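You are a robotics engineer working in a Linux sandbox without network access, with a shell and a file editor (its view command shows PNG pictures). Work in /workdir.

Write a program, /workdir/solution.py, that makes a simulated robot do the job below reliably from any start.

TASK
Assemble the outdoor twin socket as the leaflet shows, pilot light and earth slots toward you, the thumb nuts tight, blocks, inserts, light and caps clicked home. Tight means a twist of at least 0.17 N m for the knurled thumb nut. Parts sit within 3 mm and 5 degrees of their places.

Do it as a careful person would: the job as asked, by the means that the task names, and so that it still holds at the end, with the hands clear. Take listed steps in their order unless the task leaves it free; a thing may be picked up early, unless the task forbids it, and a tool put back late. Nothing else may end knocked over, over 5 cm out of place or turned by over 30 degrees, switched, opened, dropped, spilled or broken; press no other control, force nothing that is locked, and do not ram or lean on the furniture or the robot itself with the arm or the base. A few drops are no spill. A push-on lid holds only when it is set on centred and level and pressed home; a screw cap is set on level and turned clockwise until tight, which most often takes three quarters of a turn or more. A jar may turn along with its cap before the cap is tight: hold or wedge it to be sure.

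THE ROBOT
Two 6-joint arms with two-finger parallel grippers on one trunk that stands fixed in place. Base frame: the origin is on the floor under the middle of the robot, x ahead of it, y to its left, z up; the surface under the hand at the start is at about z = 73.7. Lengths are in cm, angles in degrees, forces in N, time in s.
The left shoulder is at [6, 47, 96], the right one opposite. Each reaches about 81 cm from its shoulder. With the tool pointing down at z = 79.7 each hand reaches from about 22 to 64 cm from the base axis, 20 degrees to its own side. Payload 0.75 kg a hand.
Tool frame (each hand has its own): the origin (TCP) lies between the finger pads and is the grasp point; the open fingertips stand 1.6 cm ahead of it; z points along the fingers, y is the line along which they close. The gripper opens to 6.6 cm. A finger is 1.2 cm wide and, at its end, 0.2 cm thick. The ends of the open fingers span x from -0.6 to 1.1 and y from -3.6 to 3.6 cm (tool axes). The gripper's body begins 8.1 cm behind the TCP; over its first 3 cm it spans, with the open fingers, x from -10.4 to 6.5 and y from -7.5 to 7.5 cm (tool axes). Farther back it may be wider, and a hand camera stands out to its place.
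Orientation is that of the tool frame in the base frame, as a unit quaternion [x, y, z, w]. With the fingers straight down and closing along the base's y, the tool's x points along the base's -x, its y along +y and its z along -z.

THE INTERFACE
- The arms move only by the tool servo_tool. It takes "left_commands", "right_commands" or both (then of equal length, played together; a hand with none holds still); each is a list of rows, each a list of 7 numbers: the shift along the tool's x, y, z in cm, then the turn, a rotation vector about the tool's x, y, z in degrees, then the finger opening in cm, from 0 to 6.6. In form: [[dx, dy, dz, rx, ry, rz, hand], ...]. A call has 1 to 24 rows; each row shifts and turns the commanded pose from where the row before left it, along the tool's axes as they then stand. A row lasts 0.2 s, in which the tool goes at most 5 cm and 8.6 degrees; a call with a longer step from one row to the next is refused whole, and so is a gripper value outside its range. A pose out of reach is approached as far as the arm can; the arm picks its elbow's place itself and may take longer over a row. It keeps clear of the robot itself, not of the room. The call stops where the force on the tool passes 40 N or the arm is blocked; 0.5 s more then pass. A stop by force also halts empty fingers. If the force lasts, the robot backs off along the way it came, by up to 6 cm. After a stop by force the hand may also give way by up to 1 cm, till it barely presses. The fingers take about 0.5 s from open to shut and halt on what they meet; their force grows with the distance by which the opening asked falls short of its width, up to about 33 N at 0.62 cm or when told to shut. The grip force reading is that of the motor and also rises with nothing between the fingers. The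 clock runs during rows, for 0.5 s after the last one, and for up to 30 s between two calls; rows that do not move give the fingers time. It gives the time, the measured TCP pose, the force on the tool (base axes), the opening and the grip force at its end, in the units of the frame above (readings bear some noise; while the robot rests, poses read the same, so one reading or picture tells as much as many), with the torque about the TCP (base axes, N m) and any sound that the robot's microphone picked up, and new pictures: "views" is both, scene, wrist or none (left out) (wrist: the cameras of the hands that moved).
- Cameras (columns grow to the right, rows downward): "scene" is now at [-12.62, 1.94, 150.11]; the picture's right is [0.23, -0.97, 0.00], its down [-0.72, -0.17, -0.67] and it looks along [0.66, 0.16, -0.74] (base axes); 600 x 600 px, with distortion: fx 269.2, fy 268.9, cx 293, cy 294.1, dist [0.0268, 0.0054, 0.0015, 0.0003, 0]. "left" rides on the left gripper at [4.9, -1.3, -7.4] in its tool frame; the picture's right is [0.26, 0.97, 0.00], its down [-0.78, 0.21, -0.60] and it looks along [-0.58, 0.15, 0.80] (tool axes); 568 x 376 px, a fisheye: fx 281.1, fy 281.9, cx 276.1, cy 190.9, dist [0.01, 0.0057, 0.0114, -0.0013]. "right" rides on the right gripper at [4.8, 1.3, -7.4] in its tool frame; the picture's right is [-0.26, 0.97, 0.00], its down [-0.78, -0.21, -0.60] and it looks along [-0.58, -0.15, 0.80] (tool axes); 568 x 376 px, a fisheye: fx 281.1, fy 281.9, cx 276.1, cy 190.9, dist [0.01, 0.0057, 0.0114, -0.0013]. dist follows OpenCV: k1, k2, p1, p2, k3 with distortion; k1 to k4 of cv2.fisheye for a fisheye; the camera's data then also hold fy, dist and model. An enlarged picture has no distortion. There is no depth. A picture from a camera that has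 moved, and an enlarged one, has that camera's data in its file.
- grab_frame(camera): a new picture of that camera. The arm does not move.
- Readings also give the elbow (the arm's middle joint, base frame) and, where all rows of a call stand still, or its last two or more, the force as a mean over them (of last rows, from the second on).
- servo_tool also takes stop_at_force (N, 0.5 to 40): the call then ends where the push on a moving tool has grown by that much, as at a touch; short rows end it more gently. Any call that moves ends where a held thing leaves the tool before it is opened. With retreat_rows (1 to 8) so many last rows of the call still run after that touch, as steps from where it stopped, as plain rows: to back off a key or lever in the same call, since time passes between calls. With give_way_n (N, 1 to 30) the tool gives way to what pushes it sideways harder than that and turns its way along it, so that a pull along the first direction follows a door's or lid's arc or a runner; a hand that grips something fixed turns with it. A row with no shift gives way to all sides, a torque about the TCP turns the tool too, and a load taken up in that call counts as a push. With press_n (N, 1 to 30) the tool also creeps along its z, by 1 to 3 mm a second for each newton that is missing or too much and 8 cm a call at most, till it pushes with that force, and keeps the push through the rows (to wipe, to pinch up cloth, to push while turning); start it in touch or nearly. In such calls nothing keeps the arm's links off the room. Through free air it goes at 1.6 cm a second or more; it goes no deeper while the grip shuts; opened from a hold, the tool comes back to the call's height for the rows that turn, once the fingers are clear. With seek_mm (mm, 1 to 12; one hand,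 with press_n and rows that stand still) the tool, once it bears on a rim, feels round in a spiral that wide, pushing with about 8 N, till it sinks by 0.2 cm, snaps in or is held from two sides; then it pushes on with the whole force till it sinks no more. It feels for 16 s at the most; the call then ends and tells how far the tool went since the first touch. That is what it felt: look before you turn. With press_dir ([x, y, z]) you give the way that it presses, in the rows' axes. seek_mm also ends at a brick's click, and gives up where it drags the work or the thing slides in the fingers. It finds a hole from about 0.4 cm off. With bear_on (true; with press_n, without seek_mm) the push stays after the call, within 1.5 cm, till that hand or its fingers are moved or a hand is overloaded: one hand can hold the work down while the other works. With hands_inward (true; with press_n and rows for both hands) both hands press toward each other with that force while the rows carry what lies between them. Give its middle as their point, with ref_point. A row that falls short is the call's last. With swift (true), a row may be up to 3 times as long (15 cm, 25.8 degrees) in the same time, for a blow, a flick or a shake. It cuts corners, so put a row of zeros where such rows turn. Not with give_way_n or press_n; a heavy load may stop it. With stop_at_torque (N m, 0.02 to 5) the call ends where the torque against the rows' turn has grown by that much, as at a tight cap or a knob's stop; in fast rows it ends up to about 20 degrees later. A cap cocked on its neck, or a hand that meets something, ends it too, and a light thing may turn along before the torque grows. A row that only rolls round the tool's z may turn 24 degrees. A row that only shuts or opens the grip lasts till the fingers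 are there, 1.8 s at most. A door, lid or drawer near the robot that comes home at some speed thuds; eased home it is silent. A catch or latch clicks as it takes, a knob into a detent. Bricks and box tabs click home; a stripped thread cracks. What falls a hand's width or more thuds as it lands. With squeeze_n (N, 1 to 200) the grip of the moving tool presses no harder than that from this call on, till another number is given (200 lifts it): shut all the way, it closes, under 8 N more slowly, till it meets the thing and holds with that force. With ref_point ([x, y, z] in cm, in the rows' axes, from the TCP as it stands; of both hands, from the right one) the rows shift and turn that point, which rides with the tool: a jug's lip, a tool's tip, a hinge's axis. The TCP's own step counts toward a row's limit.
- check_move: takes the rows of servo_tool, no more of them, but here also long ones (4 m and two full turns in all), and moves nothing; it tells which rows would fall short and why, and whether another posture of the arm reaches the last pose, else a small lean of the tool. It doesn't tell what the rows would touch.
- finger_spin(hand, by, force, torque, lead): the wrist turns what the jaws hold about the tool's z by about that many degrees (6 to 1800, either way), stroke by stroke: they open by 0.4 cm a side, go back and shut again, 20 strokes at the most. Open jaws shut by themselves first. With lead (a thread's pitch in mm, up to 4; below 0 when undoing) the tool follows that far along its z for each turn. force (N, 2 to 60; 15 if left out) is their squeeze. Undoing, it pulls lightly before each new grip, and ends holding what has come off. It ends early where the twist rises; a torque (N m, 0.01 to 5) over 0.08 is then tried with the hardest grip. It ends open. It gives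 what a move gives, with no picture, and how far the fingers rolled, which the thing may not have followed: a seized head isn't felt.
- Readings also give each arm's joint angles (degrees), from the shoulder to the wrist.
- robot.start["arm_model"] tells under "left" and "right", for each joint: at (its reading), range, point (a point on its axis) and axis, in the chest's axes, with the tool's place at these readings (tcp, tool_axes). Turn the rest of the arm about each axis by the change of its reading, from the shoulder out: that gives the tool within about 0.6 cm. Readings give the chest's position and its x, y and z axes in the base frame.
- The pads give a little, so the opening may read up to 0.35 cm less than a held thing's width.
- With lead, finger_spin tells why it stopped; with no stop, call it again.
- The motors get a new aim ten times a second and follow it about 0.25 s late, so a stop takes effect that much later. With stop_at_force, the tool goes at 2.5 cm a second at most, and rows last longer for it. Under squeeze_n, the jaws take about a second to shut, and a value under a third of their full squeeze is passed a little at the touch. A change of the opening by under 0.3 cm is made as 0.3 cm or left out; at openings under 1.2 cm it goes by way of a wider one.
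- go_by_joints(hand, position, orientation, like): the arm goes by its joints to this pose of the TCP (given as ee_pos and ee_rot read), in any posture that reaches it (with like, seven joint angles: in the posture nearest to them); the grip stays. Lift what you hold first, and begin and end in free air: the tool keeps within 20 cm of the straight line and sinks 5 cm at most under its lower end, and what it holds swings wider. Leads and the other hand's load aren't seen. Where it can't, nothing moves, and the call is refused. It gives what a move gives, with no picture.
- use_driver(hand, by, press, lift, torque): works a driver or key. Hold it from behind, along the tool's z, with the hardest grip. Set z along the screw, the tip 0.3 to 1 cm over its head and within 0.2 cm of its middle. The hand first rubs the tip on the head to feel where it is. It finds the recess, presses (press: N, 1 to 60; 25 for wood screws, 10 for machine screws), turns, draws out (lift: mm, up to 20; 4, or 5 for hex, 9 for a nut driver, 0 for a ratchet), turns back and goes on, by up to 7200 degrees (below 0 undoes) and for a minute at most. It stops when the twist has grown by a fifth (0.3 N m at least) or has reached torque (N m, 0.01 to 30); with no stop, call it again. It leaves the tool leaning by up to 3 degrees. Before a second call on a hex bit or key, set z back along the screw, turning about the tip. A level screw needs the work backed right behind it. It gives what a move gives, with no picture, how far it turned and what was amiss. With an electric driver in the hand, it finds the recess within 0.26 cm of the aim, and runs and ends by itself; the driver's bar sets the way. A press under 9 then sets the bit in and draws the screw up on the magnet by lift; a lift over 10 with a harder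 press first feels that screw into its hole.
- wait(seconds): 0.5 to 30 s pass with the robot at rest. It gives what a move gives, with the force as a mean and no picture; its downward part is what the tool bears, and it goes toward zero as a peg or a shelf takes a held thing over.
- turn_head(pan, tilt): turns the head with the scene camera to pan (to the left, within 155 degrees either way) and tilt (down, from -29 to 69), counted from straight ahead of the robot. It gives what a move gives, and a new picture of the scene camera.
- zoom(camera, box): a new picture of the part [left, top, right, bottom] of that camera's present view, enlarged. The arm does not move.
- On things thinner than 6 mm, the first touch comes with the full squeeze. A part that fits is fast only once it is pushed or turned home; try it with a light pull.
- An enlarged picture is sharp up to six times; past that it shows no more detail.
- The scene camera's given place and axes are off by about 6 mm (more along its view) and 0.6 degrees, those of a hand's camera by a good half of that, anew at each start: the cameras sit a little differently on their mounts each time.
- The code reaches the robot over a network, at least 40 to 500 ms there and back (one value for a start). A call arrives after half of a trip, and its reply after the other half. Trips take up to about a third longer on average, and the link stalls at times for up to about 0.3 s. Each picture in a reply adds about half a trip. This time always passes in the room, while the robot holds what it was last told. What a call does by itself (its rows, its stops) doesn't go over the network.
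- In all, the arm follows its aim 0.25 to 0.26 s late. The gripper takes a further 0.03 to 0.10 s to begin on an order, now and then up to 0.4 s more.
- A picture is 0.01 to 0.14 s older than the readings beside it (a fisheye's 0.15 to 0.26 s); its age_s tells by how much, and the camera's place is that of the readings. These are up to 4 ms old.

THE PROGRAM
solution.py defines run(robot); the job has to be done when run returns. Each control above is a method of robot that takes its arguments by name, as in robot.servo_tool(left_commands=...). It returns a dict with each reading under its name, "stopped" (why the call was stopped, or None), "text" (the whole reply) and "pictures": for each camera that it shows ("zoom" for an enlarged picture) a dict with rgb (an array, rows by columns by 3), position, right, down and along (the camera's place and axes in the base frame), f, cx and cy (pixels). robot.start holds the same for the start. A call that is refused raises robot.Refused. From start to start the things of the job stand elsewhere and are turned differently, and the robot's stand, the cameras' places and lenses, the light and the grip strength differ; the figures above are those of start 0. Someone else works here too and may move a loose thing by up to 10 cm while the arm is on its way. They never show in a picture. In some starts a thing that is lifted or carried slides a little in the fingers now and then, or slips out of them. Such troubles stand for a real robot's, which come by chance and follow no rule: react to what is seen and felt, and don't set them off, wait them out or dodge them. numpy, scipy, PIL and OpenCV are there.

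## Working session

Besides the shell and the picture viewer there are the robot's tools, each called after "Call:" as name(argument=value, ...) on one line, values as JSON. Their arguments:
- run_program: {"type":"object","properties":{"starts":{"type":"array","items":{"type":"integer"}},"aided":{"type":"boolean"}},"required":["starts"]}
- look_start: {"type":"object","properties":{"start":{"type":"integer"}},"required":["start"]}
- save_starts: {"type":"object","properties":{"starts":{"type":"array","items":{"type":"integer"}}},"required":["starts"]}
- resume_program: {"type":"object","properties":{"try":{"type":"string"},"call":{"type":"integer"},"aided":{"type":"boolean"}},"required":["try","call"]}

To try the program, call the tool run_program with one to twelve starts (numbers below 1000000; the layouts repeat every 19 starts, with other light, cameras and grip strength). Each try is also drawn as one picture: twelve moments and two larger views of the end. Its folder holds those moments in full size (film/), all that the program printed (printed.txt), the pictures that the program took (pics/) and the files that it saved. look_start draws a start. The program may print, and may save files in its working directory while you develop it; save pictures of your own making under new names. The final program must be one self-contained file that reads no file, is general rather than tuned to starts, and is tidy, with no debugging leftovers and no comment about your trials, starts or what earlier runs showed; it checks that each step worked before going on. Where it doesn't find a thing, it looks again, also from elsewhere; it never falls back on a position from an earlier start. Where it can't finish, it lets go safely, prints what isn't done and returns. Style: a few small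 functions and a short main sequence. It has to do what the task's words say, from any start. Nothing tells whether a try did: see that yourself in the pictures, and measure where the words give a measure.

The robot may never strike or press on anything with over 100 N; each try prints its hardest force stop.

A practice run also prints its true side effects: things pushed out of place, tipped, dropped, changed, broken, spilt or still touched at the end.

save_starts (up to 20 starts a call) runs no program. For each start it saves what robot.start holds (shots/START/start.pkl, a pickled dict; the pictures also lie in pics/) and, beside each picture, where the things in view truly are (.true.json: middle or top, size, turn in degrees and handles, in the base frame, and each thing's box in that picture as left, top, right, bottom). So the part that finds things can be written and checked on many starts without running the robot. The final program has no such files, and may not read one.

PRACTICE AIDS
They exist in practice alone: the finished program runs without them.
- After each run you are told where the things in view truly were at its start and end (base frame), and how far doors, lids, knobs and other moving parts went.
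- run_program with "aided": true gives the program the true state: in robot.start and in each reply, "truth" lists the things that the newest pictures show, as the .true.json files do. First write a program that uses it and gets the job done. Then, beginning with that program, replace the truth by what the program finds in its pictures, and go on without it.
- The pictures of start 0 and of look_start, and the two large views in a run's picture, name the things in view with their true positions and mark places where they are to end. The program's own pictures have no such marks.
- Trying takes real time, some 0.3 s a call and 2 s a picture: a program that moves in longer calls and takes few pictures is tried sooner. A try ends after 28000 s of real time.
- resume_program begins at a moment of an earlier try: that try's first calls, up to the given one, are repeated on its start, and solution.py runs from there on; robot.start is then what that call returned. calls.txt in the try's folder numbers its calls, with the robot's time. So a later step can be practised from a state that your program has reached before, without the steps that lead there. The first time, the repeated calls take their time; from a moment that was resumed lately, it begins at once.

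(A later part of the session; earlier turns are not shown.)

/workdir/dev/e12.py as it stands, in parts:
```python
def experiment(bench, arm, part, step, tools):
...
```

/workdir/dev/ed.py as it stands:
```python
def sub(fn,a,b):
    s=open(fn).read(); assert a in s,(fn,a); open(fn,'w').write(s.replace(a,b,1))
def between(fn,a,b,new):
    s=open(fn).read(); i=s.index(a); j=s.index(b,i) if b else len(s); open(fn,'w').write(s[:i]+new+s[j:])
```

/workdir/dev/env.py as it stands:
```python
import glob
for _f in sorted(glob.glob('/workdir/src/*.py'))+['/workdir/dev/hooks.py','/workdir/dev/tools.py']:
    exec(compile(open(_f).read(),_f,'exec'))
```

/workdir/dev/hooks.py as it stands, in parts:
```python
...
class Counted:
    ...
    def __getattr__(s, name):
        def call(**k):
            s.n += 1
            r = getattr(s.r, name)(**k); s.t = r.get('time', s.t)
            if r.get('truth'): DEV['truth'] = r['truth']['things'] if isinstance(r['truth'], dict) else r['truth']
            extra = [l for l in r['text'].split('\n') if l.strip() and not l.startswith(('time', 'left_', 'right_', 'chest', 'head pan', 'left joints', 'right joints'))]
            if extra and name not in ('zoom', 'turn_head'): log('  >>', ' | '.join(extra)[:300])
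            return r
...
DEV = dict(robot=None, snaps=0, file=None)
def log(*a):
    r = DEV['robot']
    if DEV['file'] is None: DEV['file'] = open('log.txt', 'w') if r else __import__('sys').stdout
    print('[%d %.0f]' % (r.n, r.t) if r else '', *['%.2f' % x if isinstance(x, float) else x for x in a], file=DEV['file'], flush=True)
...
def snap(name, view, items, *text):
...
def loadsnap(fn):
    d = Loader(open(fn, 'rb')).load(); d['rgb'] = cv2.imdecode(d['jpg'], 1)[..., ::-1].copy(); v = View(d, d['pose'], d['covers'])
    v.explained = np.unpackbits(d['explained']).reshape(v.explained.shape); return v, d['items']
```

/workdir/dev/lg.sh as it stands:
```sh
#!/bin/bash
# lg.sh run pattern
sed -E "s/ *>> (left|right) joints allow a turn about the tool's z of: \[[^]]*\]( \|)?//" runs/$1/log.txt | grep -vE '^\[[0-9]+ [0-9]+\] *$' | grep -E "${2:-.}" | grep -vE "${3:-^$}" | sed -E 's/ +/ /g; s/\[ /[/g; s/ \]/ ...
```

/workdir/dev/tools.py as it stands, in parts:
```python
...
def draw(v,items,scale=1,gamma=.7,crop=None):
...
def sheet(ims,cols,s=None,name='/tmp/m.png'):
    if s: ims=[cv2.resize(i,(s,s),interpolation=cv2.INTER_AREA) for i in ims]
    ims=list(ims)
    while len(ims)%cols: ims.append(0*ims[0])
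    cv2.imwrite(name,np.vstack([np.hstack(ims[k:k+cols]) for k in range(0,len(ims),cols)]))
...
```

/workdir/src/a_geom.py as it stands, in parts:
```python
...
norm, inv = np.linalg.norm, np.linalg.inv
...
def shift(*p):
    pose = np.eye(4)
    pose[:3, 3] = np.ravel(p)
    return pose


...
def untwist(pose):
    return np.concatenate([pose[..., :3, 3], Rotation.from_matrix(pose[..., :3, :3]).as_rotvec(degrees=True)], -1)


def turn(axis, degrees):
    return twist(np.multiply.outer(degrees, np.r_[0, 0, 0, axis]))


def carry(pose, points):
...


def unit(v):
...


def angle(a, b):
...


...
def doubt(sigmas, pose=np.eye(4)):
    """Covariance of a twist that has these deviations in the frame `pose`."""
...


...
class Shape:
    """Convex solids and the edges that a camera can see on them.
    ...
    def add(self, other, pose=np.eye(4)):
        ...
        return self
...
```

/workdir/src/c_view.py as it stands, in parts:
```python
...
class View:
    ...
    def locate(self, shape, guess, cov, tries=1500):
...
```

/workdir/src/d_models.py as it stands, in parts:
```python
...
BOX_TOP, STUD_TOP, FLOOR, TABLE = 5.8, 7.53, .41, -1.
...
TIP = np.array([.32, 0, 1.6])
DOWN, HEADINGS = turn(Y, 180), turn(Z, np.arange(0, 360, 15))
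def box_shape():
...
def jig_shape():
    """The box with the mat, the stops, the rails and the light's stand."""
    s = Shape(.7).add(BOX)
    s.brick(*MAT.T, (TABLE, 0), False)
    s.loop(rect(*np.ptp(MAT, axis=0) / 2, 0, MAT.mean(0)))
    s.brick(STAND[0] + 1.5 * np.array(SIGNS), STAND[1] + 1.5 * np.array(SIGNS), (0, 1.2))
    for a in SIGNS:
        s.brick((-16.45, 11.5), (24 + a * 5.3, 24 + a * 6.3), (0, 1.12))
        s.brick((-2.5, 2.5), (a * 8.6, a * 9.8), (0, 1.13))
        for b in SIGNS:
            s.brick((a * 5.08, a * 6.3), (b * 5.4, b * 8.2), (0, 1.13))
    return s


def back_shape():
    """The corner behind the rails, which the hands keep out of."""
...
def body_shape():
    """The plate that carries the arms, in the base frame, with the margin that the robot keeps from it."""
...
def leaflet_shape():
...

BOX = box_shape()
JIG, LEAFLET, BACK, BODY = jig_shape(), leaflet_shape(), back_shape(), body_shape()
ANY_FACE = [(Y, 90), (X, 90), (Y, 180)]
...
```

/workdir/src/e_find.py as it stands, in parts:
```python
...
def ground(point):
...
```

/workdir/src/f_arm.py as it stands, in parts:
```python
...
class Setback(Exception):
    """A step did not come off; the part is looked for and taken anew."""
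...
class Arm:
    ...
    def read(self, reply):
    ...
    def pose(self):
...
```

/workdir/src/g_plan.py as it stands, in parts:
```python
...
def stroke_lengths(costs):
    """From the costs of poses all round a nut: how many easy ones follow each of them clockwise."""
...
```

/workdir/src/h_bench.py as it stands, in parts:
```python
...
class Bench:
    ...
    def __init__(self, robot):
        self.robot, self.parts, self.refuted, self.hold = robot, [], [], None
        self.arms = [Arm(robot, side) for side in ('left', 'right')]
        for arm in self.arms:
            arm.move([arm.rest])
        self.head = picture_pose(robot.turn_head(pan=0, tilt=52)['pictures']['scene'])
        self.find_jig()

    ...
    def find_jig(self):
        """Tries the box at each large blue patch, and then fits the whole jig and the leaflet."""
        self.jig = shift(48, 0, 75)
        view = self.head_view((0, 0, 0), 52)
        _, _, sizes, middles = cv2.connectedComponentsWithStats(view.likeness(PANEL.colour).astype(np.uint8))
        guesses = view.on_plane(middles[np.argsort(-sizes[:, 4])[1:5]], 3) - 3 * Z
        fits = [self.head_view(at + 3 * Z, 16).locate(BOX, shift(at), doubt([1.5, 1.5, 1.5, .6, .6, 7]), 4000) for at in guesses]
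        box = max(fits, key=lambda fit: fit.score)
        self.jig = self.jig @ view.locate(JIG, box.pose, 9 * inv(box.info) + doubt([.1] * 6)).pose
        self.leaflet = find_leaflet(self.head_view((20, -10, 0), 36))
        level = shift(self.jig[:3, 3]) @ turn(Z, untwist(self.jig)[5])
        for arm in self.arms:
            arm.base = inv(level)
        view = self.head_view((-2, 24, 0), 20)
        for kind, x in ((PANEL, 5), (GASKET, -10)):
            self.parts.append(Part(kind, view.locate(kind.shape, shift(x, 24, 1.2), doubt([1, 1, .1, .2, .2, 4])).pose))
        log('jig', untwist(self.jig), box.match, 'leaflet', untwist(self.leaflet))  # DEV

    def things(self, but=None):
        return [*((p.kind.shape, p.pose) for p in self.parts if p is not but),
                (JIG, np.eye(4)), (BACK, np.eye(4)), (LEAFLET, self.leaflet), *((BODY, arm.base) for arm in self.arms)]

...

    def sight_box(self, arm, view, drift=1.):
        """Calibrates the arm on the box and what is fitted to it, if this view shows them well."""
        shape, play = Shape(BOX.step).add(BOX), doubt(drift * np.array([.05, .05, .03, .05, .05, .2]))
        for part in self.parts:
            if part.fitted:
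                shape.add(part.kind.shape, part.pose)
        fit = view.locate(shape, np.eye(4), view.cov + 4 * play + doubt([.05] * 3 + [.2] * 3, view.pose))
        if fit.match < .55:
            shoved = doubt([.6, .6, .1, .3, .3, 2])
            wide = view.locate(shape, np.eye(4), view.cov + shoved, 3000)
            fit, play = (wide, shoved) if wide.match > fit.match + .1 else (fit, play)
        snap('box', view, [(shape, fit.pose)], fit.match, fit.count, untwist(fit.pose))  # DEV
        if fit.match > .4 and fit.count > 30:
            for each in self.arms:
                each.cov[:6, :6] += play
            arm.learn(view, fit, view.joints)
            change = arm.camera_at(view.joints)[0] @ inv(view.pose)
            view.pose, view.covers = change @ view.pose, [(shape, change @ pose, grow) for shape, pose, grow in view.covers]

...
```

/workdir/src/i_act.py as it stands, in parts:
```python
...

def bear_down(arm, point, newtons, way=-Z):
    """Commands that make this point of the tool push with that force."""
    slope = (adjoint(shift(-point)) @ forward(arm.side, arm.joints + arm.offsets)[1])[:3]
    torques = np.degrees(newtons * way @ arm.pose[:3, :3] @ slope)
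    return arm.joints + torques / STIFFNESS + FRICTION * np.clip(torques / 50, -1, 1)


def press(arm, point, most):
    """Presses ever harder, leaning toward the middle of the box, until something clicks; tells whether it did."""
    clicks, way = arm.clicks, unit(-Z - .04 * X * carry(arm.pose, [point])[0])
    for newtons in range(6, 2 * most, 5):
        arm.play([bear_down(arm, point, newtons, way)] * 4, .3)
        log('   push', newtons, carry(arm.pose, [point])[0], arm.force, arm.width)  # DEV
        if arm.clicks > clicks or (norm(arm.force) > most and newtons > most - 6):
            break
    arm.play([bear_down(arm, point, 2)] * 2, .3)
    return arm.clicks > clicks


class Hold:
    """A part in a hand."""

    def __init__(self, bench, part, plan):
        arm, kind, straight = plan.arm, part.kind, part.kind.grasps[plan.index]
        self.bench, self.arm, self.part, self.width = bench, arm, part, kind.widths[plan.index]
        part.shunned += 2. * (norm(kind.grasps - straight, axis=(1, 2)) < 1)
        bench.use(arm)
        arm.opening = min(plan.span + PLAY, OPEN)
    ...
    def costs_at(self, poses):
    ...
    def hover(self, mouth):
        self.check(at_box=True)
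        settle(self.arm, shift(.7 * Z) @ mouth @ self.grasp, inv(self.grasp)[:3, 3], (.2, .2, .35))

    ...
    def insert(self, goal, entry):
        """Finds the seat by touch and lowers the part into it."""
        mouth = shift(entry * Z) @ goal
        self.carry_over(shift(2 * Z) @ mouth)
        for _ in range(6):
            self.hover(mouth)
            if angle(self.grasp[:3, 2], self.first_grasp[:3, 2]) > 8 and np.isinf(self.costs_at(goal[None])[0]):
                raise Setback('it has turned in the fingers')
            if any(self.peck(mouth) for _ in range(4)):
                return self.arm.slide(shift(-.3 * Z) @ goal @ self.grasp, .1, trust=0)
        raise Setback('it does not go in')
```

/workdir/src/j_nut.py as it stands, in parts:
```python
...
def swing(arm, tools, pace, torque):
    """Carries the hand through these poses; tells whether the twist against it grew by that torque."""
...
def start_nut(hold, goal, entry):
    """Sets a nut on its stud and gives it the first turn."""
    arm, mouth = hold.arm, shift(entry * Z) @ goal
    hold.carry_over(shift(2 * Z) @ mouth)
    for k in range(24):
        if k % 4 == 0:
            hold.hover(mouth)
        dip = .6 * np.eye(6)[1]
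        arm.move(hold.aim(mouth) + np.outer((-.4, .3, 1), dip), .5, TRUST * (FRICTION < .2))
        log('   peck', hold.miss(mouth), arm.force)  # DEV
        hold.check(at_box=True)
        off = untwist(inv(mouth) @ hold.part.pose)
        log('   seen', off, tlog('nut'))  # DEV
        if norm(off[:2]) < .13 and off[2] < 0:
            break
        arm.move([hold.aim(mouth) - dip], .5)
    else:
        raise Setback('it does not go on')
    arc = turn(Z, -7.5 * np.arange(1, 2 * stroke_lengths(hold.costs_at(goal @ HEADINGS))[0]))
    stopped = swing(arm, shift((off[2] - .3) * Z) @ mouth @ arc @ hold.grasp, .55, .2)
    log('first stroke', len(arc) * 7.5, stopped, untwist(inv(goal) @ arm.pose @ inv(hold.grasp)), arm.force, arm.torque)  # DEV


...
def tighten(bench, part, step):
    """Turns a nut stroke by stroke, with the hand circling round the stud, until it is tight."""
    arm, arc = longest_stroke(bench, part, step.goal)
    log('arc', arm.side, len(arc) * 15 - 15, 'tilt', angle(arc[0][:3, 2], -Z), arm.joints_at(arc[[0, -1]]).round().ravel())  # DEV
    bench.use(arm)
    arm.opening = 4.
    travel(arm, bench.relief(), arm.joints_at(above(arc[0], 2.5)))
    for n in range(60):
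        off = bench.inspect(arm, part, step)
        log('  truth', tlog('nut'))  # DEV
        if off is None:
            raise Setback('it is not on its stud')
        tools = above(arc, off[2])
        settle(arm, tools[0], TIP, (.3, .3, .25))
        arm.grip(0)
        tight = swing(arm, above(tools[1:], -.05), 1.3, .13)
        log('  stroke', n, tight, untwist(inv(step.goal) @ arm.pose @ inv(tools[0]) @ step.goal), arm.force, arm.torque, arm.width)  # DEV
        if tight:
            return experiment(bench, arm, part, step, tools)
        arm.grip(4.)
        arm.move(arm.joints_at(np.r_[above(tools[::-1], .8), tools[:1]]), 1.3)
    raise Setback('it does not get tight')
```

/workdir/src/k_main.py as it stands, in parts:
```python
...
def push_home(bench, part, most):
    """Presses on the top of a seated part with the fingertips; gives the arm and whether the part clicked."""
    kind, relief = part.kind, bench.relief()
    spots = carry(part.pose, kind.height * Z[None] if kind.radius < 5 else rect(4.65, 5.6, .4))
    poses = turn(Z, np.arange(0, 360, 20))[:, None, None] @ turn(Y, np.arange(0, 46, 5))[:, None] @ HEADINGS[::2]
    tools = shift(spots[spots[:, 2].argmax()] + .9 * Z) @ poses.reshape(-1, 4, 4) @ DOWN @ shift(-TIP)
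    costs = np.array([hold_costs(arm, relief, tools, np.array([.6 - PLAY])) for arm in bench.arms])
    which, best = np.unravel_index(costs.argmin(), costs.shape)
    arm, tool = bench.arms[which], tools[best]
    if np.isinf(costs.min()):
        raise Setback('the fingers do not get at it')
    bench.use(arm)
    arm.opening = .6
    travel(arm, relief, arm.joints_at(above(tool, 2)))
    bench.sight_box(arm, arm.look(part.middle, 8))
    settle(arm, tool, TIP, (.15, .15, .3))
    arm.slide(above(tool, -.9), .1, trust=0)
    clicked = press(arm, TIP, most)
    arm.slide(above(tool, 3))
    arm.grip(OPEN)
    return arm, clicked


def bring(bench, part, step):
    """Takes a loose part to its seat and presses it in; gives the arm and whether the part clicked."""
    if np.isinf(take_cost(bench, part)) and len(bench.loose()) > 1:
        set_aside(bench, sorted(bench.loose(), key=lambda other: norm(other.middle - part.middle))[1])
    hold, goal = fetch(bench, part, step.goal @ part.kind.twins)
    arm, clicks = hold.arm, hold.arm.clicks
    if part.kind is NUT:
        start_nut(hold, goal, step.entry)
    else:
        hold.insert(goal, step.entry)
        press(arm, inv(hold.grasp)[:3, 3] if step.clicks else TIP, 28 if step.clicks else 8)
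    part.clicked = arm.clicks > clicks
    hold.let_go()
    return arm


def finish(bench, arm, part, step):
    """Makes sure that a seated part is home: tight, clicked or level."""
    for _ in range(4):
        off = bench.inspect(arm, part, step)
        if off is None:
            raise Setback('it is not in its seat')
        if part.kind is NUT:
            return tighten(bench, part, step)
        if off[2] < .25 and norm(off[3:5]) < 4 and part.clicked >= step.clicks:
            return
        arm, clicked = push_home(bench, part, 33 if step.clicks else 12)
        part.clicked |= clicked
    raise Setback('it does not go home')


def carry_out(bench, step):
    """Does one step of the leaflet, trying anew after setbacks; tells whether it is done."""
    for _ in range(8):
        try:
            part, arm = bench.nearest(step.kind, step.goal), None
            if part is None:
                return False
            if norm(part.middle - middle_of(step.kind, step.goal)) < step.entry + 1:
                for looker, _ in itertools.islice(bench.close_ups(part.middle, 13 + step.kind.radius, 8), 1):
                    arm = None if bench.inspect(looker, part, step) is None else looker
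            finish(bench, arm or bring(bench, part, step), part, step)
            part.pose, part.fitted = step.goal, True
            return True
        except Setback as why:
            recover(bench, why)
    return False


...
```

Call:
resume_program(try="016_start6", call=228, aided=true)

```text
start 6: the program ran to its end; ended at 1332 s after 551 calls; force stops 3, the hardest at 40 N; side effects: none; picture: runs/020_start6/film.png
truly, at the start (base frame, cm): orange gasket middle [34.1, 27.8, 75.6], turned -91.0 degrees; blue socket panel middle [49.1, 27.5, 76.4], turned -91.0 degrees; grey cable grommet middle [37.6, -17.7, 75.7], turned 99.0 degrees; grey cable grommet middle [55.2, 2.0, 75.7], turned -87.0 degrees; red terminal block middle [29.9, -21.4, 75.0], turned 163.0 degrees; blue terminal block middle [26.1, -28.9, 75.0], turned 27.0 degrees; green terminal block middle [27.0, -13.4, 75.0], turned -125.0 degrees; knurled thumb nut middle [55.9, -21.5, 74.8], turned 80.0 degrees; knurled thumb nut middle [27.1, -6.0, 74.8], turned 77.0 degrees; knurled thumb nut middle [41.9, -19.9, 74.8], turned -101.0 degrees; knurled thumb nut middle [40.8, -27.6, 74.8], turned 56.0 degrees; cream socket insert middle [44.7, -36.1, 74.9], turned 8.0 degrees; grey weather cap middle [35.9, -11.5, 75.5], turned 82.0 degrees; cream socket insert middle [49.8, -18.4, 75.9], turned -116.0 degrees; grey weather cap middle [30.2, 0.8, 75.5], turned -150.0 degrees; red pilot light middle [39.1, -23.4, 75.0], turned -19.0 degrees
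truly, at the end (base frame, cm): orange gasket middle [40.2, 2.7, 81.5], turned -115.0 degrees; blue socket panel middle [40.5, 2.6, 82.7], turned -115.0 degrees; grey cable grommet middle [43.4, 10.4, 79.3], turned 65.0 degrees; grey cable grommet middle [36.5, -4.8, 80.1], turned -115.0 degrees; red terminal block middle [30.0, -21.5, 75.0], turned 163.0 degrees; blue terminal block middle [26.2, -28.9, 75.0], turned 27.0 degrees; green terminal block middle [27.1, -13.4, 75.0], turned -125.0 degrees; knurled thumb nut middle [56.0, -21.5, 74.8], turned 80.0 degrees; knurled thumb nut middle [40.2, 11.2, 83.6], turned 74.0 degrees; knurled thumb nut middle [42.0, -19.9, 74.8], turned -101.0 degrees; knurled thumb nut middle [40.8, -27.7, 74.8], turned 56.0 degrees; cream socket insert middle [44.7, -36.1, 74.9], turned 8.0 degrees; grey weather cap middle [36.0, -11.6, 75.5], turned 82.0 degrees; cream socket insert middle [49.8, -18.5, 75.9], turned -116.0 degrees; grey weather cap middle [30.2, 0.7, 75.5], turned -151.0 degrees; red pilot light middle [37.3, 4.1, 83.4], turned 111.0 degrees
```

```bash
cd /workdir; dev/lg.sh 020_start6 . 'settle|_box|_held' | sed -n '1,/STEP 7/p' | sed -E 's/ P \[[^]]*\] / P /' | cut -c1-150 | tail -75
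```

```text
[289 542] stroke 2 False [0.12 0.03 0.02 0.1 -0.46 30.25] [3.6 -5.1 -3.6] [0.18 -0.01 0.04] 2.04
[293 552] #019_inspect nut 0.92 75 0.43 [0.06 0.03 0.08 -0.41 0.77 -0.]
[293 552] truth T [-4.03 7.63 1.] 42.0 0 P -91.0 0
[295 559] stroke 3 False [0.02 0.14 -0.1 0.45 -0. 30.21] [2.1 -4.7 -4.3] [0.13 -0.03 0.05] 2.04
[299 568] #021_inspect nut 0.93 71 0.43 [0.11 0.06 0.05 -0.15 0.07 0.]
[299 568] truth T [-4.03 7.63 1.] 73.0 0 P -91.0 0
[302 577] stroke 4 False [0.06 0.15 -0.12 0.38 0.06 30.27] [2.5 -4.3 -4.4] [0.16 0.01 0.05] 2.04
[306 586] #023_inspect nut 0.93 79 0.45 [0. 0.03 -0.12 -0.47 1.81 0.]
[306 586] truth T [-4.07 7.66 0.9] 104.0 0 P -92.0 0
[309 594] >> stopped in row 20 (left hand): the torque grew by the amount asked; the commanded pose is now the measured one
[309 594] stroke 5 True [0.03 0.07 0.12 -0.09 -0.25 108.26] [-0.7 3.3 -2.2] [0.02 0.03 -0.34] 2.08
[310 594] X stopped T [-4.13 7.63 0.8] -151.0 0 P -91.0 0 [0.02 0.03 -0.34] 0.32 2.08 31.80
[319 614] >> stopped in row 14 (left hand): the held thing left the tool; the commanded pose is now the measured one
[319 614] SETBACK stopped in row 14 (left hand): the held thing left the tool; the commanded pose is now the measured one
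[324 620] #025_inspect nut 0.85 104 0.45 [-0.07 0.01 -0.07 0.3 -5.13 -0.01]
[325 620] #027_inspect nut 0.86 104 0.47 [0.04 0.11 -0.12 0.2 -6.34 -0.03]
[325 620] arc left 330 tilt 24.00 [-44. 24. 107. -16. 28. -150. -50. 24. 107. 16. 29. 147.]
[328 629] #029_inspect nut 0.90 80 0.43 [-0.18 0.07 -0.24 -0.83 0.62 0.]
[328 629] truth T [-4.13 7.63 1.] -147.0 7 P -91.0 7
[331 637] >> stopped in row 9 (left hand): the torque grew by the amount asked; the commanded pose is now the measured one
[331 637] stroke 0 True [-0.1 0.07 -0.06 -0.48 0.15 -102.15] [2.8 -1.3 3.5] [-0.17 -0.03 -0.22] 2.08
[332 637] X stopped T [-4.17 7.56 1.] 159.0 7 P -92.0 7 [-0.17 -0.03 -0.22] 0.27 2.08 32.50
[341 654] >> stopped in row 14 (left hand): the held thing left the tool; the commanded pose is now the measured one
[341 654] SETBACK stopped in row 14 (left hand): the held thing left the tool; the commanded pose is now the measured one
[346 659] #031_inspect nut 0.82 103 0.43 [0.02 -0. -0.11 0.03 -4.84 -0.04]
[347 659] #033_inspect nut 0.85 104 0.46 [0.08 -0. -0.18 0.41 -6.4 -0.04]
[347 659] arc left 330 tilt 24.00 [-44. 23. 107. -16. 28. -151. -50. 24. 107. 17. 29. 146.]
[350 668] #035_inspect nut 0.89 80 0.42 [-0.19 -0.03 -0.36 -0.42 0.55 0.]
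[350 668] truth T [-4.1 7.6 1.] 160.0 7 P -90.0 7
[353 673] >> stopped in row 3 (left hand): the torque grew by the amount asked; the commanded pose is now the measured one
[353 673] stroke 0 True [0.07 0.08 -0.02 0.39 -0.33 -6.45] [-1.6 2.1 4.3] [0.03 -0.05 -0.19] 2.10
[354 673] X stopped T [-4.07 7.66 1.] 158.0 7 P -92.0 7 [0.03 -0.05 -0.19] 0.20 2.10 33.10
[364 691] >> stopped in row 14 (left hand): the held thing left the tool; the commanded pose is now the measured one
[364 691] SETBACK stopped in row 14 (left hand): the held thing left the tool; the commanded pose is now the measured one
[369 696] #037_inspect nut 0.83 103 0.44 [0.05 -0.01 -0.19 0.39 -4.89 -0.02]
[370 696] #039_inspect nut 0.86 104 0.47 [0.14 -0.04 -0.28 0.65 -6.21 -0.01]
[370 696] arc left 330 tilt 24.00 [-44. 23. 108. -16. 28. -151. -50. 23. 107. 17. 29. 146.]
[373 705] #041_inspect nut 0.92 80 0.44 [-0.11 -0.02 -0.4 -0.25 0.83 0.]
[373 705] truth T [-4. 7.7 1.] 160.0 7 P -90.0 7
[376 711] >> stopped in row 3 (left hand): the torque grew by the amount asked; the commanded pose is now the measured one
[376 711] stroke 0 True [0.09 0.11 -0.06 0.25 -0.26 -8.06] [-2. 2.3 5.3] [0.06 -0.08 -0.12] 2.10
[377 711] X stopped T [-4.2 7.59 1.] 159.0 7 P -93.0 7 [0.06 -0.08 -0.12] 0.15 2.10 32.90
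[385 726] >> stopped in row 14 (left hand): the held thing left the tool; the commanded pose is now the measured one
[385 726] SETBACK stopped in row 14 (left hand): the held thing left the tool; the commanded pose is now the measured one
[390 731] #043_inspect nut 0.81 104 0.42 [0.14 0.01 -0.23 0.79 -4.75 -0.]
[391 731] #045_inspect nut 0.87 100 0.46 [0.19 -0.03 -0.33 0.99 -7. -0.01]
[391 731] arc left 330 tilt 24.00 [-43. 23. 107. -16. 28. -150. -50. 23. 107. 16. 29. 147.]
[394 740] #047_inspect nut 0.95 66 0.41 [-0.01 -0.01 -0.54 -0.31 -0.91 -0.]
[394 740] truth T [-4.03 7.63 1.] 160.0 7 P -91.0 7
[397 750] >> stopped in row 11 (left hand): the torque grew by the amount asked; the commanded pose is now the measured one
[397 750] stroke 0 True [0.23 0.16 -0.12 -0.13 0.19 -131.16] [5.8 -3.5 3.6] [0.08 -0.04 -0.27] 2.06
[398 750] X stopped T [-4.1 7.6 1.] 96.0 7 P -93.0 8 [0.08 -0.04 -0.27] 0.21 2.06 33.00
[406 766] >> stopped in row 14 (left hand): the held thing left the tool; the commanded pose is now the measured one
[406 766] SETBACK stopped in row 14 (left hand): the held thing left the tool; the commanded pose is now the measured one
[413 774] #049_inspect nut 0.82 103 0.43 [-0.02 -0.11 -0.38 0.73 -5.01 -0.03]
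[414 774] #051_inspect nut 0.85 104 0.46 [0. -0.12 -0.38 1.3 -6.44 -0.03]
[414 774] arc left 330 tilt 24.00 [-43. 23. 107. -16. 28. -150. -50. 23. 107. 16. 29. 147.]
[417 782] #053_inspect nut 0.92 67 0.41 [-0.12 -0.06 -0.35 -0.01 -6.87 -0.11]
[417 782] truth T [-4. 7.6 1.] 99.0 7 P -90.0 7
[420 788] >> stopped in row 3 (left hand): the torque grew by the amount asked; the commanded pose is now the measured one
[420 788] stroke 0 True [-0.03 -0.04 -0.15 0.65 -0.38 -8.92] [-0.4 0.3 2.7] [-0.03 -0.12 -0.21] 2.10
[421 788] X stopped T [-4.03 7.63 1.] 96.0 7 P -91.0 7 [-0.03 -0.12 -0.21] 0.23 2.10 32.60
[429 802] >> stopped in row 14 (left hand): the held thing left the tool; the commanded pose is now the measured one
[429 802] SETBACK stopped in row 14 (left hand): the held thing left the tool; the commanded pose is now the measured one
[435 808] #055_inspect nut 0.86 104 0.46 [-0. -0.09 -0.32 1.1 -6.95 -0.04]
[436 808] #057_inspect nut 0.85 104 0.46 [0.02 -0.11 -0.36 1.45 -7.17 -0.01]
[436 808] arc left 330 tilt 24.00 [-43. 23. 107. -16. 28. -149. -50. 23. 107. 17. 28. 147.]
[439 817] #059_inspect nut 0.93 66 0.40 [-0.19 -0.06 -0.39 -0.17 -2.3 0.]
[439 817] truth T [-4.13 7.63 1.] 97.0 7 P -91.0 7
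[442 822] >> stopped in row 3 (left hand): the torque grew by the amount asked; the commanded pose is now the measured one
[442 822] stroke 0 True [0.09 -0.02 0.02 0.2 -0.41 -12.17] [0.3 0.3 3.1] [-0.01 -0.09 -0.13] 2.10
[443 822] X stopped T [-4.1 7.6 1.] 95.0 7 P -93.0 7 [-0.01 -0.09 -0.13] 0.15 2.10 33.50
[451 836] >> stopped in row 11 (left hand): the held thing left the tool; the commanded pose is now the measured one
[451 836] SETBACK stopped in row 11 (left hand): the held thing left the tool; the commanded pose is now the measured one
[453 840] STEP 7 False
```

```bash
cd /workdir && dev/lg.sh 020_start6 . 'settle' | sed -n '/STEP 7/,$p' | cut -c1-160 | head -90
```

```text
[453 840] STEP 7 False
[458 854] #060_examine light tilt 90 [0.3 0.63 0.07 0.46 0.05 0.45]
[458 854] plan right cost 8.8 take 6.6 w 1.55 tilt 48 skew [-0. -0. -0.] [22. 55. 73. 28. 90. -150.]
[462 862] #061_pick 0.82 161 [-0.08 -0.08 0.04 -0.18 -0.2 -0.]
[465 866] gripped 1.39 of 1.55 force 33.00 off [0. -0. -0.06 -0. -0.17 -0.]
[467 868] #062_held 0.83 [-0.06 -0.01 0.04 -0.31 -0.14 -0.27] w 1.39 
[467 868] place 0 24 2.16 [-3.6 0. 5.71 0. 0. 0.] [70. 52. 63. -49. 58. -86.]
[471 876] #063_held 0.87 [-0.01 0. 0.01 -0.35 -0.32 -0.34] w 1.39 
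[471 876] #064_box 0.44 393 [-0.58 -0.06 0.54 -0. -0.41 1.15]
[475 882] peck [0.01 -0.11 -0.54] [-0.43 0.15 -0.02] [-2.3 -3.6 0.8]
[476 882] #065_held 0.86 [-0.03 0.01 0.08 0.41 -1.35 0.38] w 1.36 
[476 882] #066_box 0.39 375 [-0.02 -0.05 0.13 -0.13 -0.16 0.12]
[476 882] seen [-0. -0.11 -0.62 0.13 1.5 -0.01] -0.60
[478 886] push 6 [-3.58 -0.08 5.66] [-1.6 0.1 9.] 1.36
[479 887] >> heard: snap
[479 887] push 11 [-3.69 -0.03 5.52] [-2.3 -0.1 14.8] 1.34
[484 892] #067_box 0.40 432 [-0.04 0.01 0.13 -0. -0.18 0.11]
[484 892] #068_inspect light 0.86 125 0.42 [0.05 0.06 -0.18 0.39 -4.3 -0.]
[489 910] #069_box 0.64 269 [-0.02 -0.02 0.08 -0.06 -0.18 1.11]
[494 917] push 6 [-3.8 -0.08 8.2] [-3.7 4.3 11.8] 0.59
[495 918] push 11 [-3.75 -0.09 8.16] [0.2 -1.2 20.] 0.55
[496 920] push 16 [-3.73 -0.09 8.16] [-2.1 0.4 23.4] 0.55
[497 922] push 21 [-3.72 -0.08 8.15] [-8.4 7.3 28.9] 0.55
[498 923] push 26 [-3.7 -0.09 8.17] [-8.6 5.1 32.2] 0.53
[499 924] push 31 [-3.68 -0.09 8.17] [-5.4 2.3 38.] 0.53
[503 930] #070_box 0.56 570 [0.12 0.03 -0.03 0.06 -0.21 0.26]
[503 930] #071_inspect light 0.81 102 0.35 [0.06 -0.06 -0.21 -0.23 -4.87 -0.03]
[505 933] #072_box 0.66 379 [0.01 0.06 -0.01 0.02 0.09 0.2]
[510 941] push 6 [-3.71 0.03 8.16] [0.1 -3.5 7.5] 0.55
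[511 942] push 11 [-3.71 0.04 8.15] [-1.1 -0.5 14.9] 0.57
[512 944] push 16 [-3.69 0.03 8.15] [-1.6 1. 21.2] 0.57
[513 946] push 21 [-3.68 0.02 8.14] [-3.2 1. 27.9] 0.57
[514 947] push 26 [-3.66 0.01 8.15] [-2.7 -2. 33.2] 0.57
[515 949] push 31 [-3.64 0. 8.14] [-1.6 -2.6 39.] 0.55
[516 949] >> stops so far: 1, the hardest at 40 N | stopped in row 1 (left hand): the force on the tool passed its limit at 40 N (the readings are from after th
[516 949] SETBACK stopped in row 1 (left hand): the force on the tool passed its limit at 40 N (the readings are from after the stop); the commanded pose is now
[517 951] >> stops so far: 1, the hardest at 40 N
[518 952] >> stops so far: 1, the hardest at 40 N
[519 954] >> stops so far: 1, the hardest at 40 N
[521 954] #073_box 0.47 530 [-0.07 -0.04 0. 0.05 0.04 -0.31]
[521 954] #074_inspect light 0.78 118 0.37 [0.13 -0.01 -0.13 -0.09 -5.36 -0.16]
[522 954] #075_box 0.48 532 [-0.01 0. -0.02 0.07 0.05 -0.04]
[522 954] #076_inspect light 0.80 118 0.38 [0.16 -0.01 -0.13 -0.16 -5.88 -0.22]
[523 958] >> stops so far: 1, the hardest at 40 N
[524 958] #077_box 0.64 385 [0.1 0.05 -0.02 0.01 0.04 0.07]
[525 960] >> stops so far: 1, the hardest at 40 N
[526 961] >> stops so far: 1, the hardest at 40 N
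[527 963] >> stops so far: 1, the hardest at 40 N
[528 964] >> stops so far: 1, the hardest at 40 N
[528 964] push 6 [-3.64 -0.12 8.14] [-3.5 4. 7.] 0.61
[529 966] >> stops so far: 1, the hardest at 40 N
[529 966] push 11 [-3.62 -0.13 8.12] [-1.5 1.9 17.8] 0.61
[530 967] >> stops so far: 1, the hardest at 40 N
[530 967] push 16 [-3.61 -0.13 8.12] [-5.3 3. 22.4] 0.61
[531 969] >> stops so far: 1, the hardest at 40 N
[531 969] push 21 [-3.59 -0.11 8.12] [-5.9 4.3 25.6] 0.65
[532 970] >> stops so far: 1, the hardest at 40 N
[532 970] push 26 [-3.55 -0.1 8.13] [-1.9 -1.8 34.3] 0.67
[533 972] >> stops so far: 1, the hardest at 40 N
[533 972] push 31 [-3.54 -0.1 8.13] [-2.9 -0.3 34.6] 0.67
[534 974] >> stops so far: 1, the hardest at 40 N
[535 976] >> stops so far: 1, the hardest at 40 N
[536 978] >> stops so far: 1, the hardest at 40 N
[537 978] #078_box 0.52 609 [0.06 -0.02 0.01 0.04 -0. -0.13]
[537 978] #079_inspect light 0.82 108 0.37 [0.15 -0. -0.13 0.24 -8.05 -0.2]
[538 980] >> stops so far: 1, the hardest at 40 N
[539 980] #080_box 0.62 390 [-0.01 0.03 -0.02 -0.01 0.08 -0.04]
[540 982] >> stops so far: 1, the hardest at 40 N
[541 984] >> stops so far: 1, the hardest at 40 N
[542 985] >> stops so far: 1, the hardest at 40 N
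[542 985] push 6 [-3.71 -0.04 8.18] [-2.8 3.3 8.5] 0.55
[543 986] >> stops so far: 1, the hardest at 40 N
[543 986] push 11 [-3.69 -0.05 8.17] [-2.3 1.8 16.6] 0.55
[544 988] >> stops so far: 1, the hardest at 40 N
[544 988] push 16 [-3.68 -0.06 8.17] [-3.8 2.6 21.1] 0.55
[545 990] >> stops so far: 1, the hardest at 40 N
[545 990] push 21 [-3.66 -0.05 8.17] [-4.4 2.9 25.4] 0.55
[546 991] >> stops so far: 1, the hardest at 40 N
[546 991] push 26 [-3.66 -0.05 8.16] [-7.4 4.2 30.8] 0.55
[547 992] >> stops so far: 1, the hardest at 40 N
[547 992] push 31 [-3.66 -0.06 8.15] [-10.1 6.4 37.] 0.57
[548 994] >> stops so far: 1, the hardest at 40 N
[549 996] >> stops so far: 1, the hardest at 40 N
[550 998] >> stops so far: 1, the hardest at 40 N
[551 998] #081_box 0.54 602 [0.02 -0.06 0.01 0.04 0.05 -0.14]
[551 998] #082_inspect light 0.81 110 0.37 [0.22 0.03 -0.13 0.31 -9.8 -0.19]
[551 998] SETBACK it is not in its seat
[552 1001] >> stops so far: 1, the hardest at 40 N
[553 1002] >> stops so far: 1, the hardest at 40 N
[554 1005] >> stops so far: 1, the hardest at 40 N
```

```bash
cd /workdir && cat > /tmp/t2.py <<'E'
exec(open('/workdir/dev/env.py').read())
ims=[]
for n in ('008','012','022','024','026','028','030','046','064','067','069','070'):
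    fn=glob.glob(f'runs/020_start6/snaps/{n}_box.pkl')
    if not fn: continue
    v,items=loadsnap(fn[0]); s,p=items[0]
    f0=v.locate(s,np.eye(4),doubt([.12]*3+[.3]*3)); t0=time.time()
    out=[v.locate(s,np.eye(4),doubt([.5,.5,.4,2,4,2]),k) for k in (3000,3000)]
    print(n,'%.2f'%f0.match,f0.count,*['%.2f %s'%(f.match,untwist(f.pose).round(1)) for f in out],'%.1fs'%(time.time()-t0))
    if n in('022','026','028','064'): ims.append(draw(v,[(s,out[0].pose)]))
sheet(ims,2,560)
E
python /tmp/t2.py; dev/lg.sh 019_start6 _box | awk '{print $4}' | sort -n | tr '\n' ' '
```

```text
012 0.74 250 0.74 [ 0.   0.  -0.   0.1 -0.1  0.2] 0.74 [ 0.1 -0.2 -0.  -1.  -0.6 -0. ] 0.4s
022 0.72 225 0.73 [-0.1 -0.   0.  -0.1 -0.1 -0.4] 0.72 [ 0.  -0.2  0.  -1.  -0.6 -0.8] 0.4s
024 0.46 741 0.69 [ 0.3  0.1  0.5 -0.  -6.9  0.5] 0.69 [ 0.3  0.1  0.5 -0.  -6.9  0.5] 0.5s
026 0.48 730 0.70 [ 0.7  0.   0.5  0.  -6.7  0.3] 0.70 [ 0.7  0.   0.5  0.  -6.8  0.3] 0.5s
028 0.51 252 0.70 [ 0.9  0.   0.4  0.1 -7.5  0.2] 0.70 [ 0.8  0.1  0.5  0.3 -7.2  0.6] 0.4s
030 0.46 759 0.72 [ 0.9  0.1  0.5  0.1 -6.9  0.4] 0.72 [ 0.9  0.1  0.5  0.1 -6.9  0.3] 0.5s
046 0.53 253 0.73 [ 1.  -0.2  0.2 -0.6 -7.5 -0.1] 0.74 [ 1.  -0.2  0.2 -0.6 -7.5 -0.1] 0.4s
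064 0.44 394 0.77 [ 0.2 -0.   0.8  0.3 -7.1  1.2] 0.77 [ 0.2 -0.   0.8  0.3 -7.2  1.2] 0.4s
067 0.40 434 0.79 [ 0.8  0.1  0.2  0.4 -7.1  0.1] 0.79 [ 0.8  0.1  0.2  0.4 -7.1  0.1] 0.5s
069 0.62 268 0.76 [ 0.7 -0.   0.3 -0.1 -6.7  1.2] 0.76 [ 0.7 -0.   0.3 -0.1 -6.7  1.2] 0.4s
070 0.57 570 0.75 [ 0.8 -0.   0.2  0.3 -6.6  0.2] 0.75 [ 0.8 -0.   0.2  0.3 -6.6  0.2] 0.5s
0.65 0.66 0.69 0.70 0.70 0.70 0.71 0.71 0.71 0.71 0.71 0.71 0.71 0.71 0.71 0.72 0.72 0.72 0.74 0.74 0.75 0.75 0.75 0.76 0.76 0.76 0.78 0.80 0.91 
```

View /tmp/m.png

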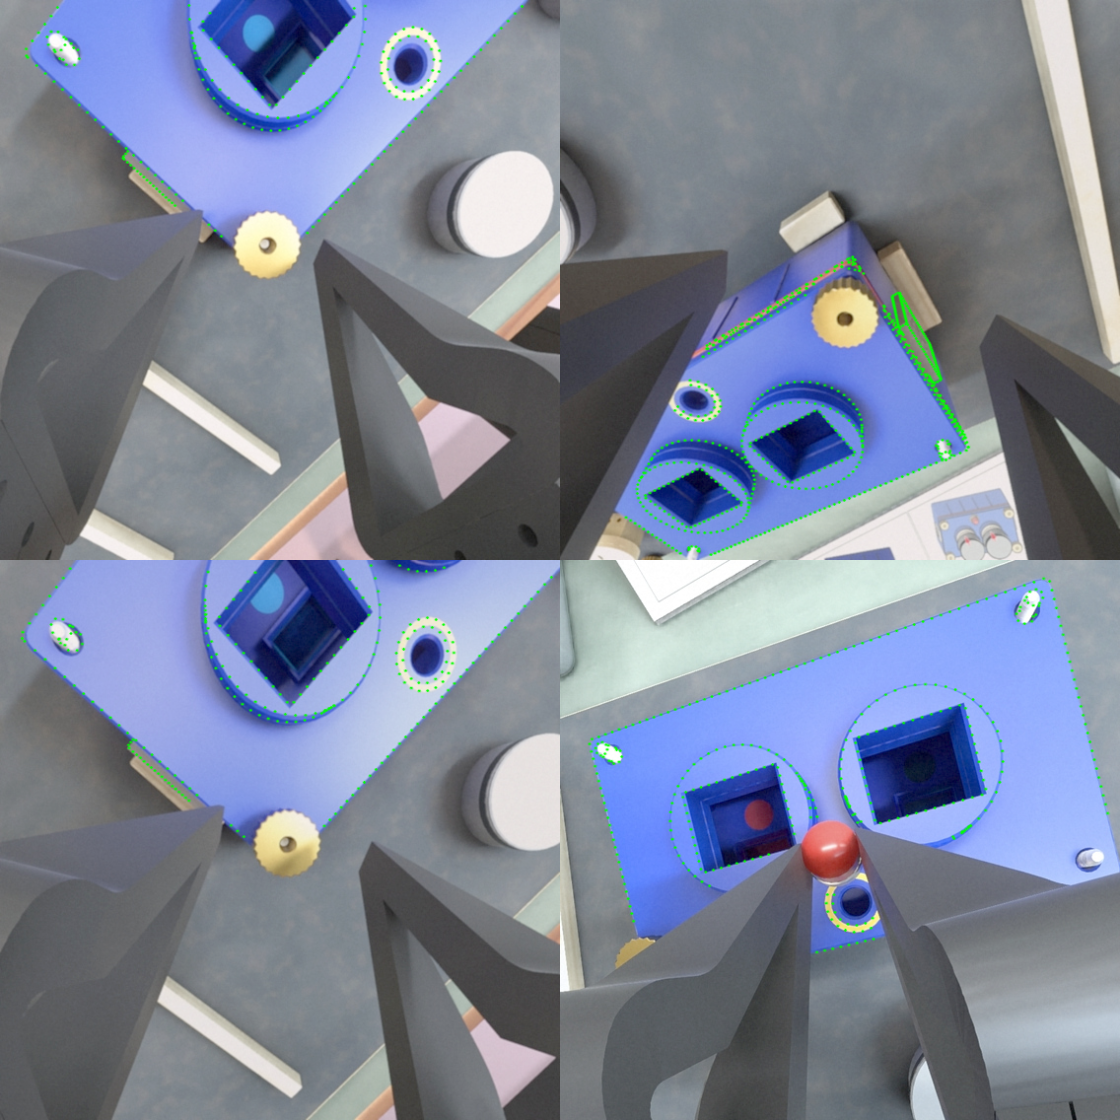

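```bash
cd /workdir && python - <<'E'
exec(open('dev/ed.py').read())
between('src/h_bench.py','    def sight_box','        snap(\'box\'','''    def tip(self, change):
        """Takes note that the box has tipped onto one of its stops, or off it again."""
        change = change if angle((change @ self.box)[:3, 2], Z) > 2.5 else inv(self.box)
        self.box = change @ self.box
        for part in self.parts:
            if ground(part.middle) == FLOOR or part.fitted:
                part.pose = change @ part.pose
        raise Setback('the box has tipped')

    def sight_box(self, arm, view, drift=1.):
        """Calibrates the arm on the box and what is fitted to it, if this view shows them well."""
        shape, play = Shape(BOX.step).add(BOX, self.box), doubt(drift * np.array([.05, .05, .03, .05, .05, .2]))
        for part in self.parts:
            if part.fitted:
                shape.add(part.kind.shape, part.pose)
        fit = view.locate(shape, np.eye(4), view.cov + 4 * play + doubt([.05] * 3 + [.2] * 3, view.pose))
        shoved = view.locate(shape, np.eye(4), view.cov + doubt([.6, .6, .4, 2, 4, 2]), 3000)
        if drift and shoved.count > 150 and shoved.match > max(fit.match + .1, .55):
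            log('SHOVED', fit.match, shoved.match, untwist(shoved.pose))  # DEV
            if angle(shoved.pose[:3, 2], Z) > 3:
                self.tip(shoved.pose)
            fit, play = shoved, doubt([.6, .6, .05, .1, .1, 2])
''')
sub('src/h_bench.py',"self.robot, self.parts, self.refuted, self.hold = robot, [], [], None","self.robot, self.parts, self.refuted, self.hold, self.box = robot, [], [], None, np.eye(4)")
sub('src/h_bench.py',"""if p is not but),
                (JIG, np.eye(4)), (BACK""","""if p is not but), (BOX, self.box),
                (JIG, np.eye(4)), (BACK""")
# keep the box apart from the rest of the jig
sub('src/d_models.py','''"""The box with the mat, the stops, the rails and the light's stand."""
    s = Shape(.7).add(BOX)''','''"""The mat with the box's stops, the rails and the light's stand."""
    s = Shape(.7)''')
sub('src/d_models.py',"""BOX = box_shape()
JIG, LEAFLET, BACK, BODY = jig_shape(), leaflet_shape(), back_shape(), body_shape()""","""BOX, JIG, LEAFLET, BACK, BODY = box_shape(), jig_shape(), leaflet_shape(), back_shape(), body_shape()
BOX_ON_JIG = Shape(JIG.step).add(BOX).add(JIG)""")
s=open('src/h_bench.py').read().replace('view.locate(JIG,','view.locate(BOX_ON_JIG,'); open('src/h_bench.py','w').write(s)
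s=open('src/i_act.py').read()
s=s.replace("mouth = shift(entry * Z) @ goal","mouth = goal @ shift(entry * Z)").replace("shift(.7 * Z) @ mouth @ self.grasp","mouth @ shift(.7 * Z) @ self.grasp")
open('src/i_act.py','w').write(s)
between('src/i_act.py','def press(','class Hold','''def press(arm, box, point, most):
    """Presses ever harder, leaning toward the middle of the box, until something clicks; tells whether it did."""
    way = box[:3, :3] @ unit(-Z - .04 * X * carry(inv(box) @ arm.pose, [point])[0])
    clicks, newtons = arm.clicks, 6
    while newtons < 1.5 * most:
        arm.play([bear_down(arm, point, newtons * way)] * 4, .3)
        log('   push', newtons, carry(arm.pose, [point])[0], arm.force, arm.width)  # DEV
        if arm.clicks > clicks or norm(arm.force) > most:
            break
        newtons += 5 if norm(arm.force) < 27 else 2.5
    arm.play([bear_down(arm, point, 2 * way)] * 2, .3)
    return arm.clicks > clicks


''')
sub('src/i_act.py',"def bear_down(arm, point, newtons, way=-Z):","def bear_down(arm, point, force):")
sub('src/i_act.py',"np.degrees(newtons * way @ arm.pose","np.degrees(force @ arm.pose")
sub('src/k_main.py',"clicked = press(arm, TIP, most)","clicked = press(arm, bench.box, TIP, most)")
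sub('src/k_main.py',"press(arm, inv(hold.grasp)[:3, 3] if step.clicks else TIP, 28 if step.clicks else 8)","press(arm, bench.box, inv(hold.grasp)[:3, 3] if step.clicks else TIP, 29 if step.clicks else 10)")
sub('src/k_main.py',"if off[2] < .25 and norm(off[3:5]) < 4 and part.clicked >= step.clicks:","if part.clicked if step.clicks else off[2] < .25 and norm(off[3:5]) < 4:")
sub('src/k_main.py',"33 if step.clicks else 12","34 if step.clicks else 14")
sub('src/k_main.py','''def carry_out(bench, step):
    """Does one step of the leaflet, trying anew after setbacks; tells whether it is done."""
    for _ in range(8):
''','''def carry_out(bench, listed):
    """Does one step of the leaflet, trying anew after setbacks; tells whether it is done."""
    for _ in range(8):
        step = listed._replace(goal=bench.box @ listed.goal)
''')
sub('src/j_nut.py',"hold.arm, shift(entry * Z) @ goal","hold.arm, goal @ shift(entry * Z)")
sub('src/j_nut.py',"""    arc = turn(Z, -7.5 * np.arange(1, 2 * stroke_lengths(hold.costs_at(goal @ HEADINGS))[0]))
    stopped = swing(arm, shift((off[2] - .3) * Z) @ mouth @ arc @ hold.grasp, .55, .2)
    log('first stroke', len(arc) * 7.5, stopped,""","""    arc = turn(Z, -np.arange(0, 15 * stroke_lengths(hold.costs_at(goal @ HEADINGS))[0] + 1, 10))
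    swing(arm, shift((off[2] - .3) * Z) @ mouth @ arc @ hold.grasp, .9, .2)
    log('first stroke', len(arc) * 10,""")
sub('src/j_nut.py',"""        if tight:
            return experiment(bench, arm, part, step, tools)
""","""        if tight:
            return experiment(bench, arm, part, step, tools)
""")
sub('dev/hooks.py',"'left joints', 'right joints')","'left joints', 'right joints', 'stops so far')")
sub('dev/hooks.py',"not l.startswith(","not l.strip().startswith(")
E
cat dev/t_survey.py
```

```text
exec(open('/workdir/dev/env.py').read())
for st in map(int,sys.argv[1:]):
    S=survey(st); tr=things(S[0]); J=true_jig(tr)
    p=S[1]['pictures']['zoom']; v=View(p,picture_pose(p)); f=v.locate(JIG,J,doubt([1,1,1,.6,.6,1]))
    LF=find_leaflet(View(p,inv(f.pose)@picture_pose(p))); cov=[]
    V=[View(s['pictures']['zoom'],inv(f.pose)@picture_pose(s['pictures']['zoom']),cov) for s in S[2:5]]
    sights=[]
    for v in V:
        for sh,T in ((PANEL.shape,shift(5,24,1.2)),(GASKET.shape,shift(-10,24,1.2)),(JIG,np.eye(4)),(LEAFLET,LF)): v.explain(sh,T)
    for x in (-13,1,14):
        for y in range(-40,20,14):
            c=np.array([x,y,0.]); sights.append((min(V,key=lambda v:abs(v.project([c])[0]-300).max()),c,7.5))
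    t0=time.time(); print('start',st,untwist(LF)[[0,1,5]]); line=''
    for k,n in [(b,1) for b in BLOCKS.values()]+[(LIGHT,1),(NUT,4),(CAP,2),(INSERT,2),(GROMMET,2)]:
        t1=time.time(); fits=spot(k,sights,n+2,3); out=[]
        for g in fits:
            if not any(same_place(k,g.pose,o.pose) for o in out): out.append(g)
        T=[t for t in tr if is_kind(t,k)]; txt=[]
        for g in out:
            m=middle_of(k,g.pose); e=[norm(carry(inv(J),[t['centre']])[0]-m) for t in T]; i=np.argmin(e)
            txt.append('%.2f/%.2f'%(g.score,g.match)+(' e%.1f t%d'%(e[i],angle(g.pose[:3,2],Z)-T[i]['tilt']) if e[i]<2 else ' FALSE(%d,%d)'%(m[0],m[1])))
        good=[x for x in txt[:len(T)] if 'FALSE' not in x and abs(int(x.split('t')[1]))<9 and float(x.split('e')[1][:3])<.75]
        if len(good)<n or float(good[-1][:4])<.25 or (len(txt)>n and float(txt[n].split('/')[0])>.2): print('  ',k.name[:7],len(T),' | '.join(txt[:n+1]))
        for g in out[:n]:
            if g.score>.25:
                for v in V: v.explain(k.shape,g.pose)
    print('   %.0fs'%(time.time()-t0))
```

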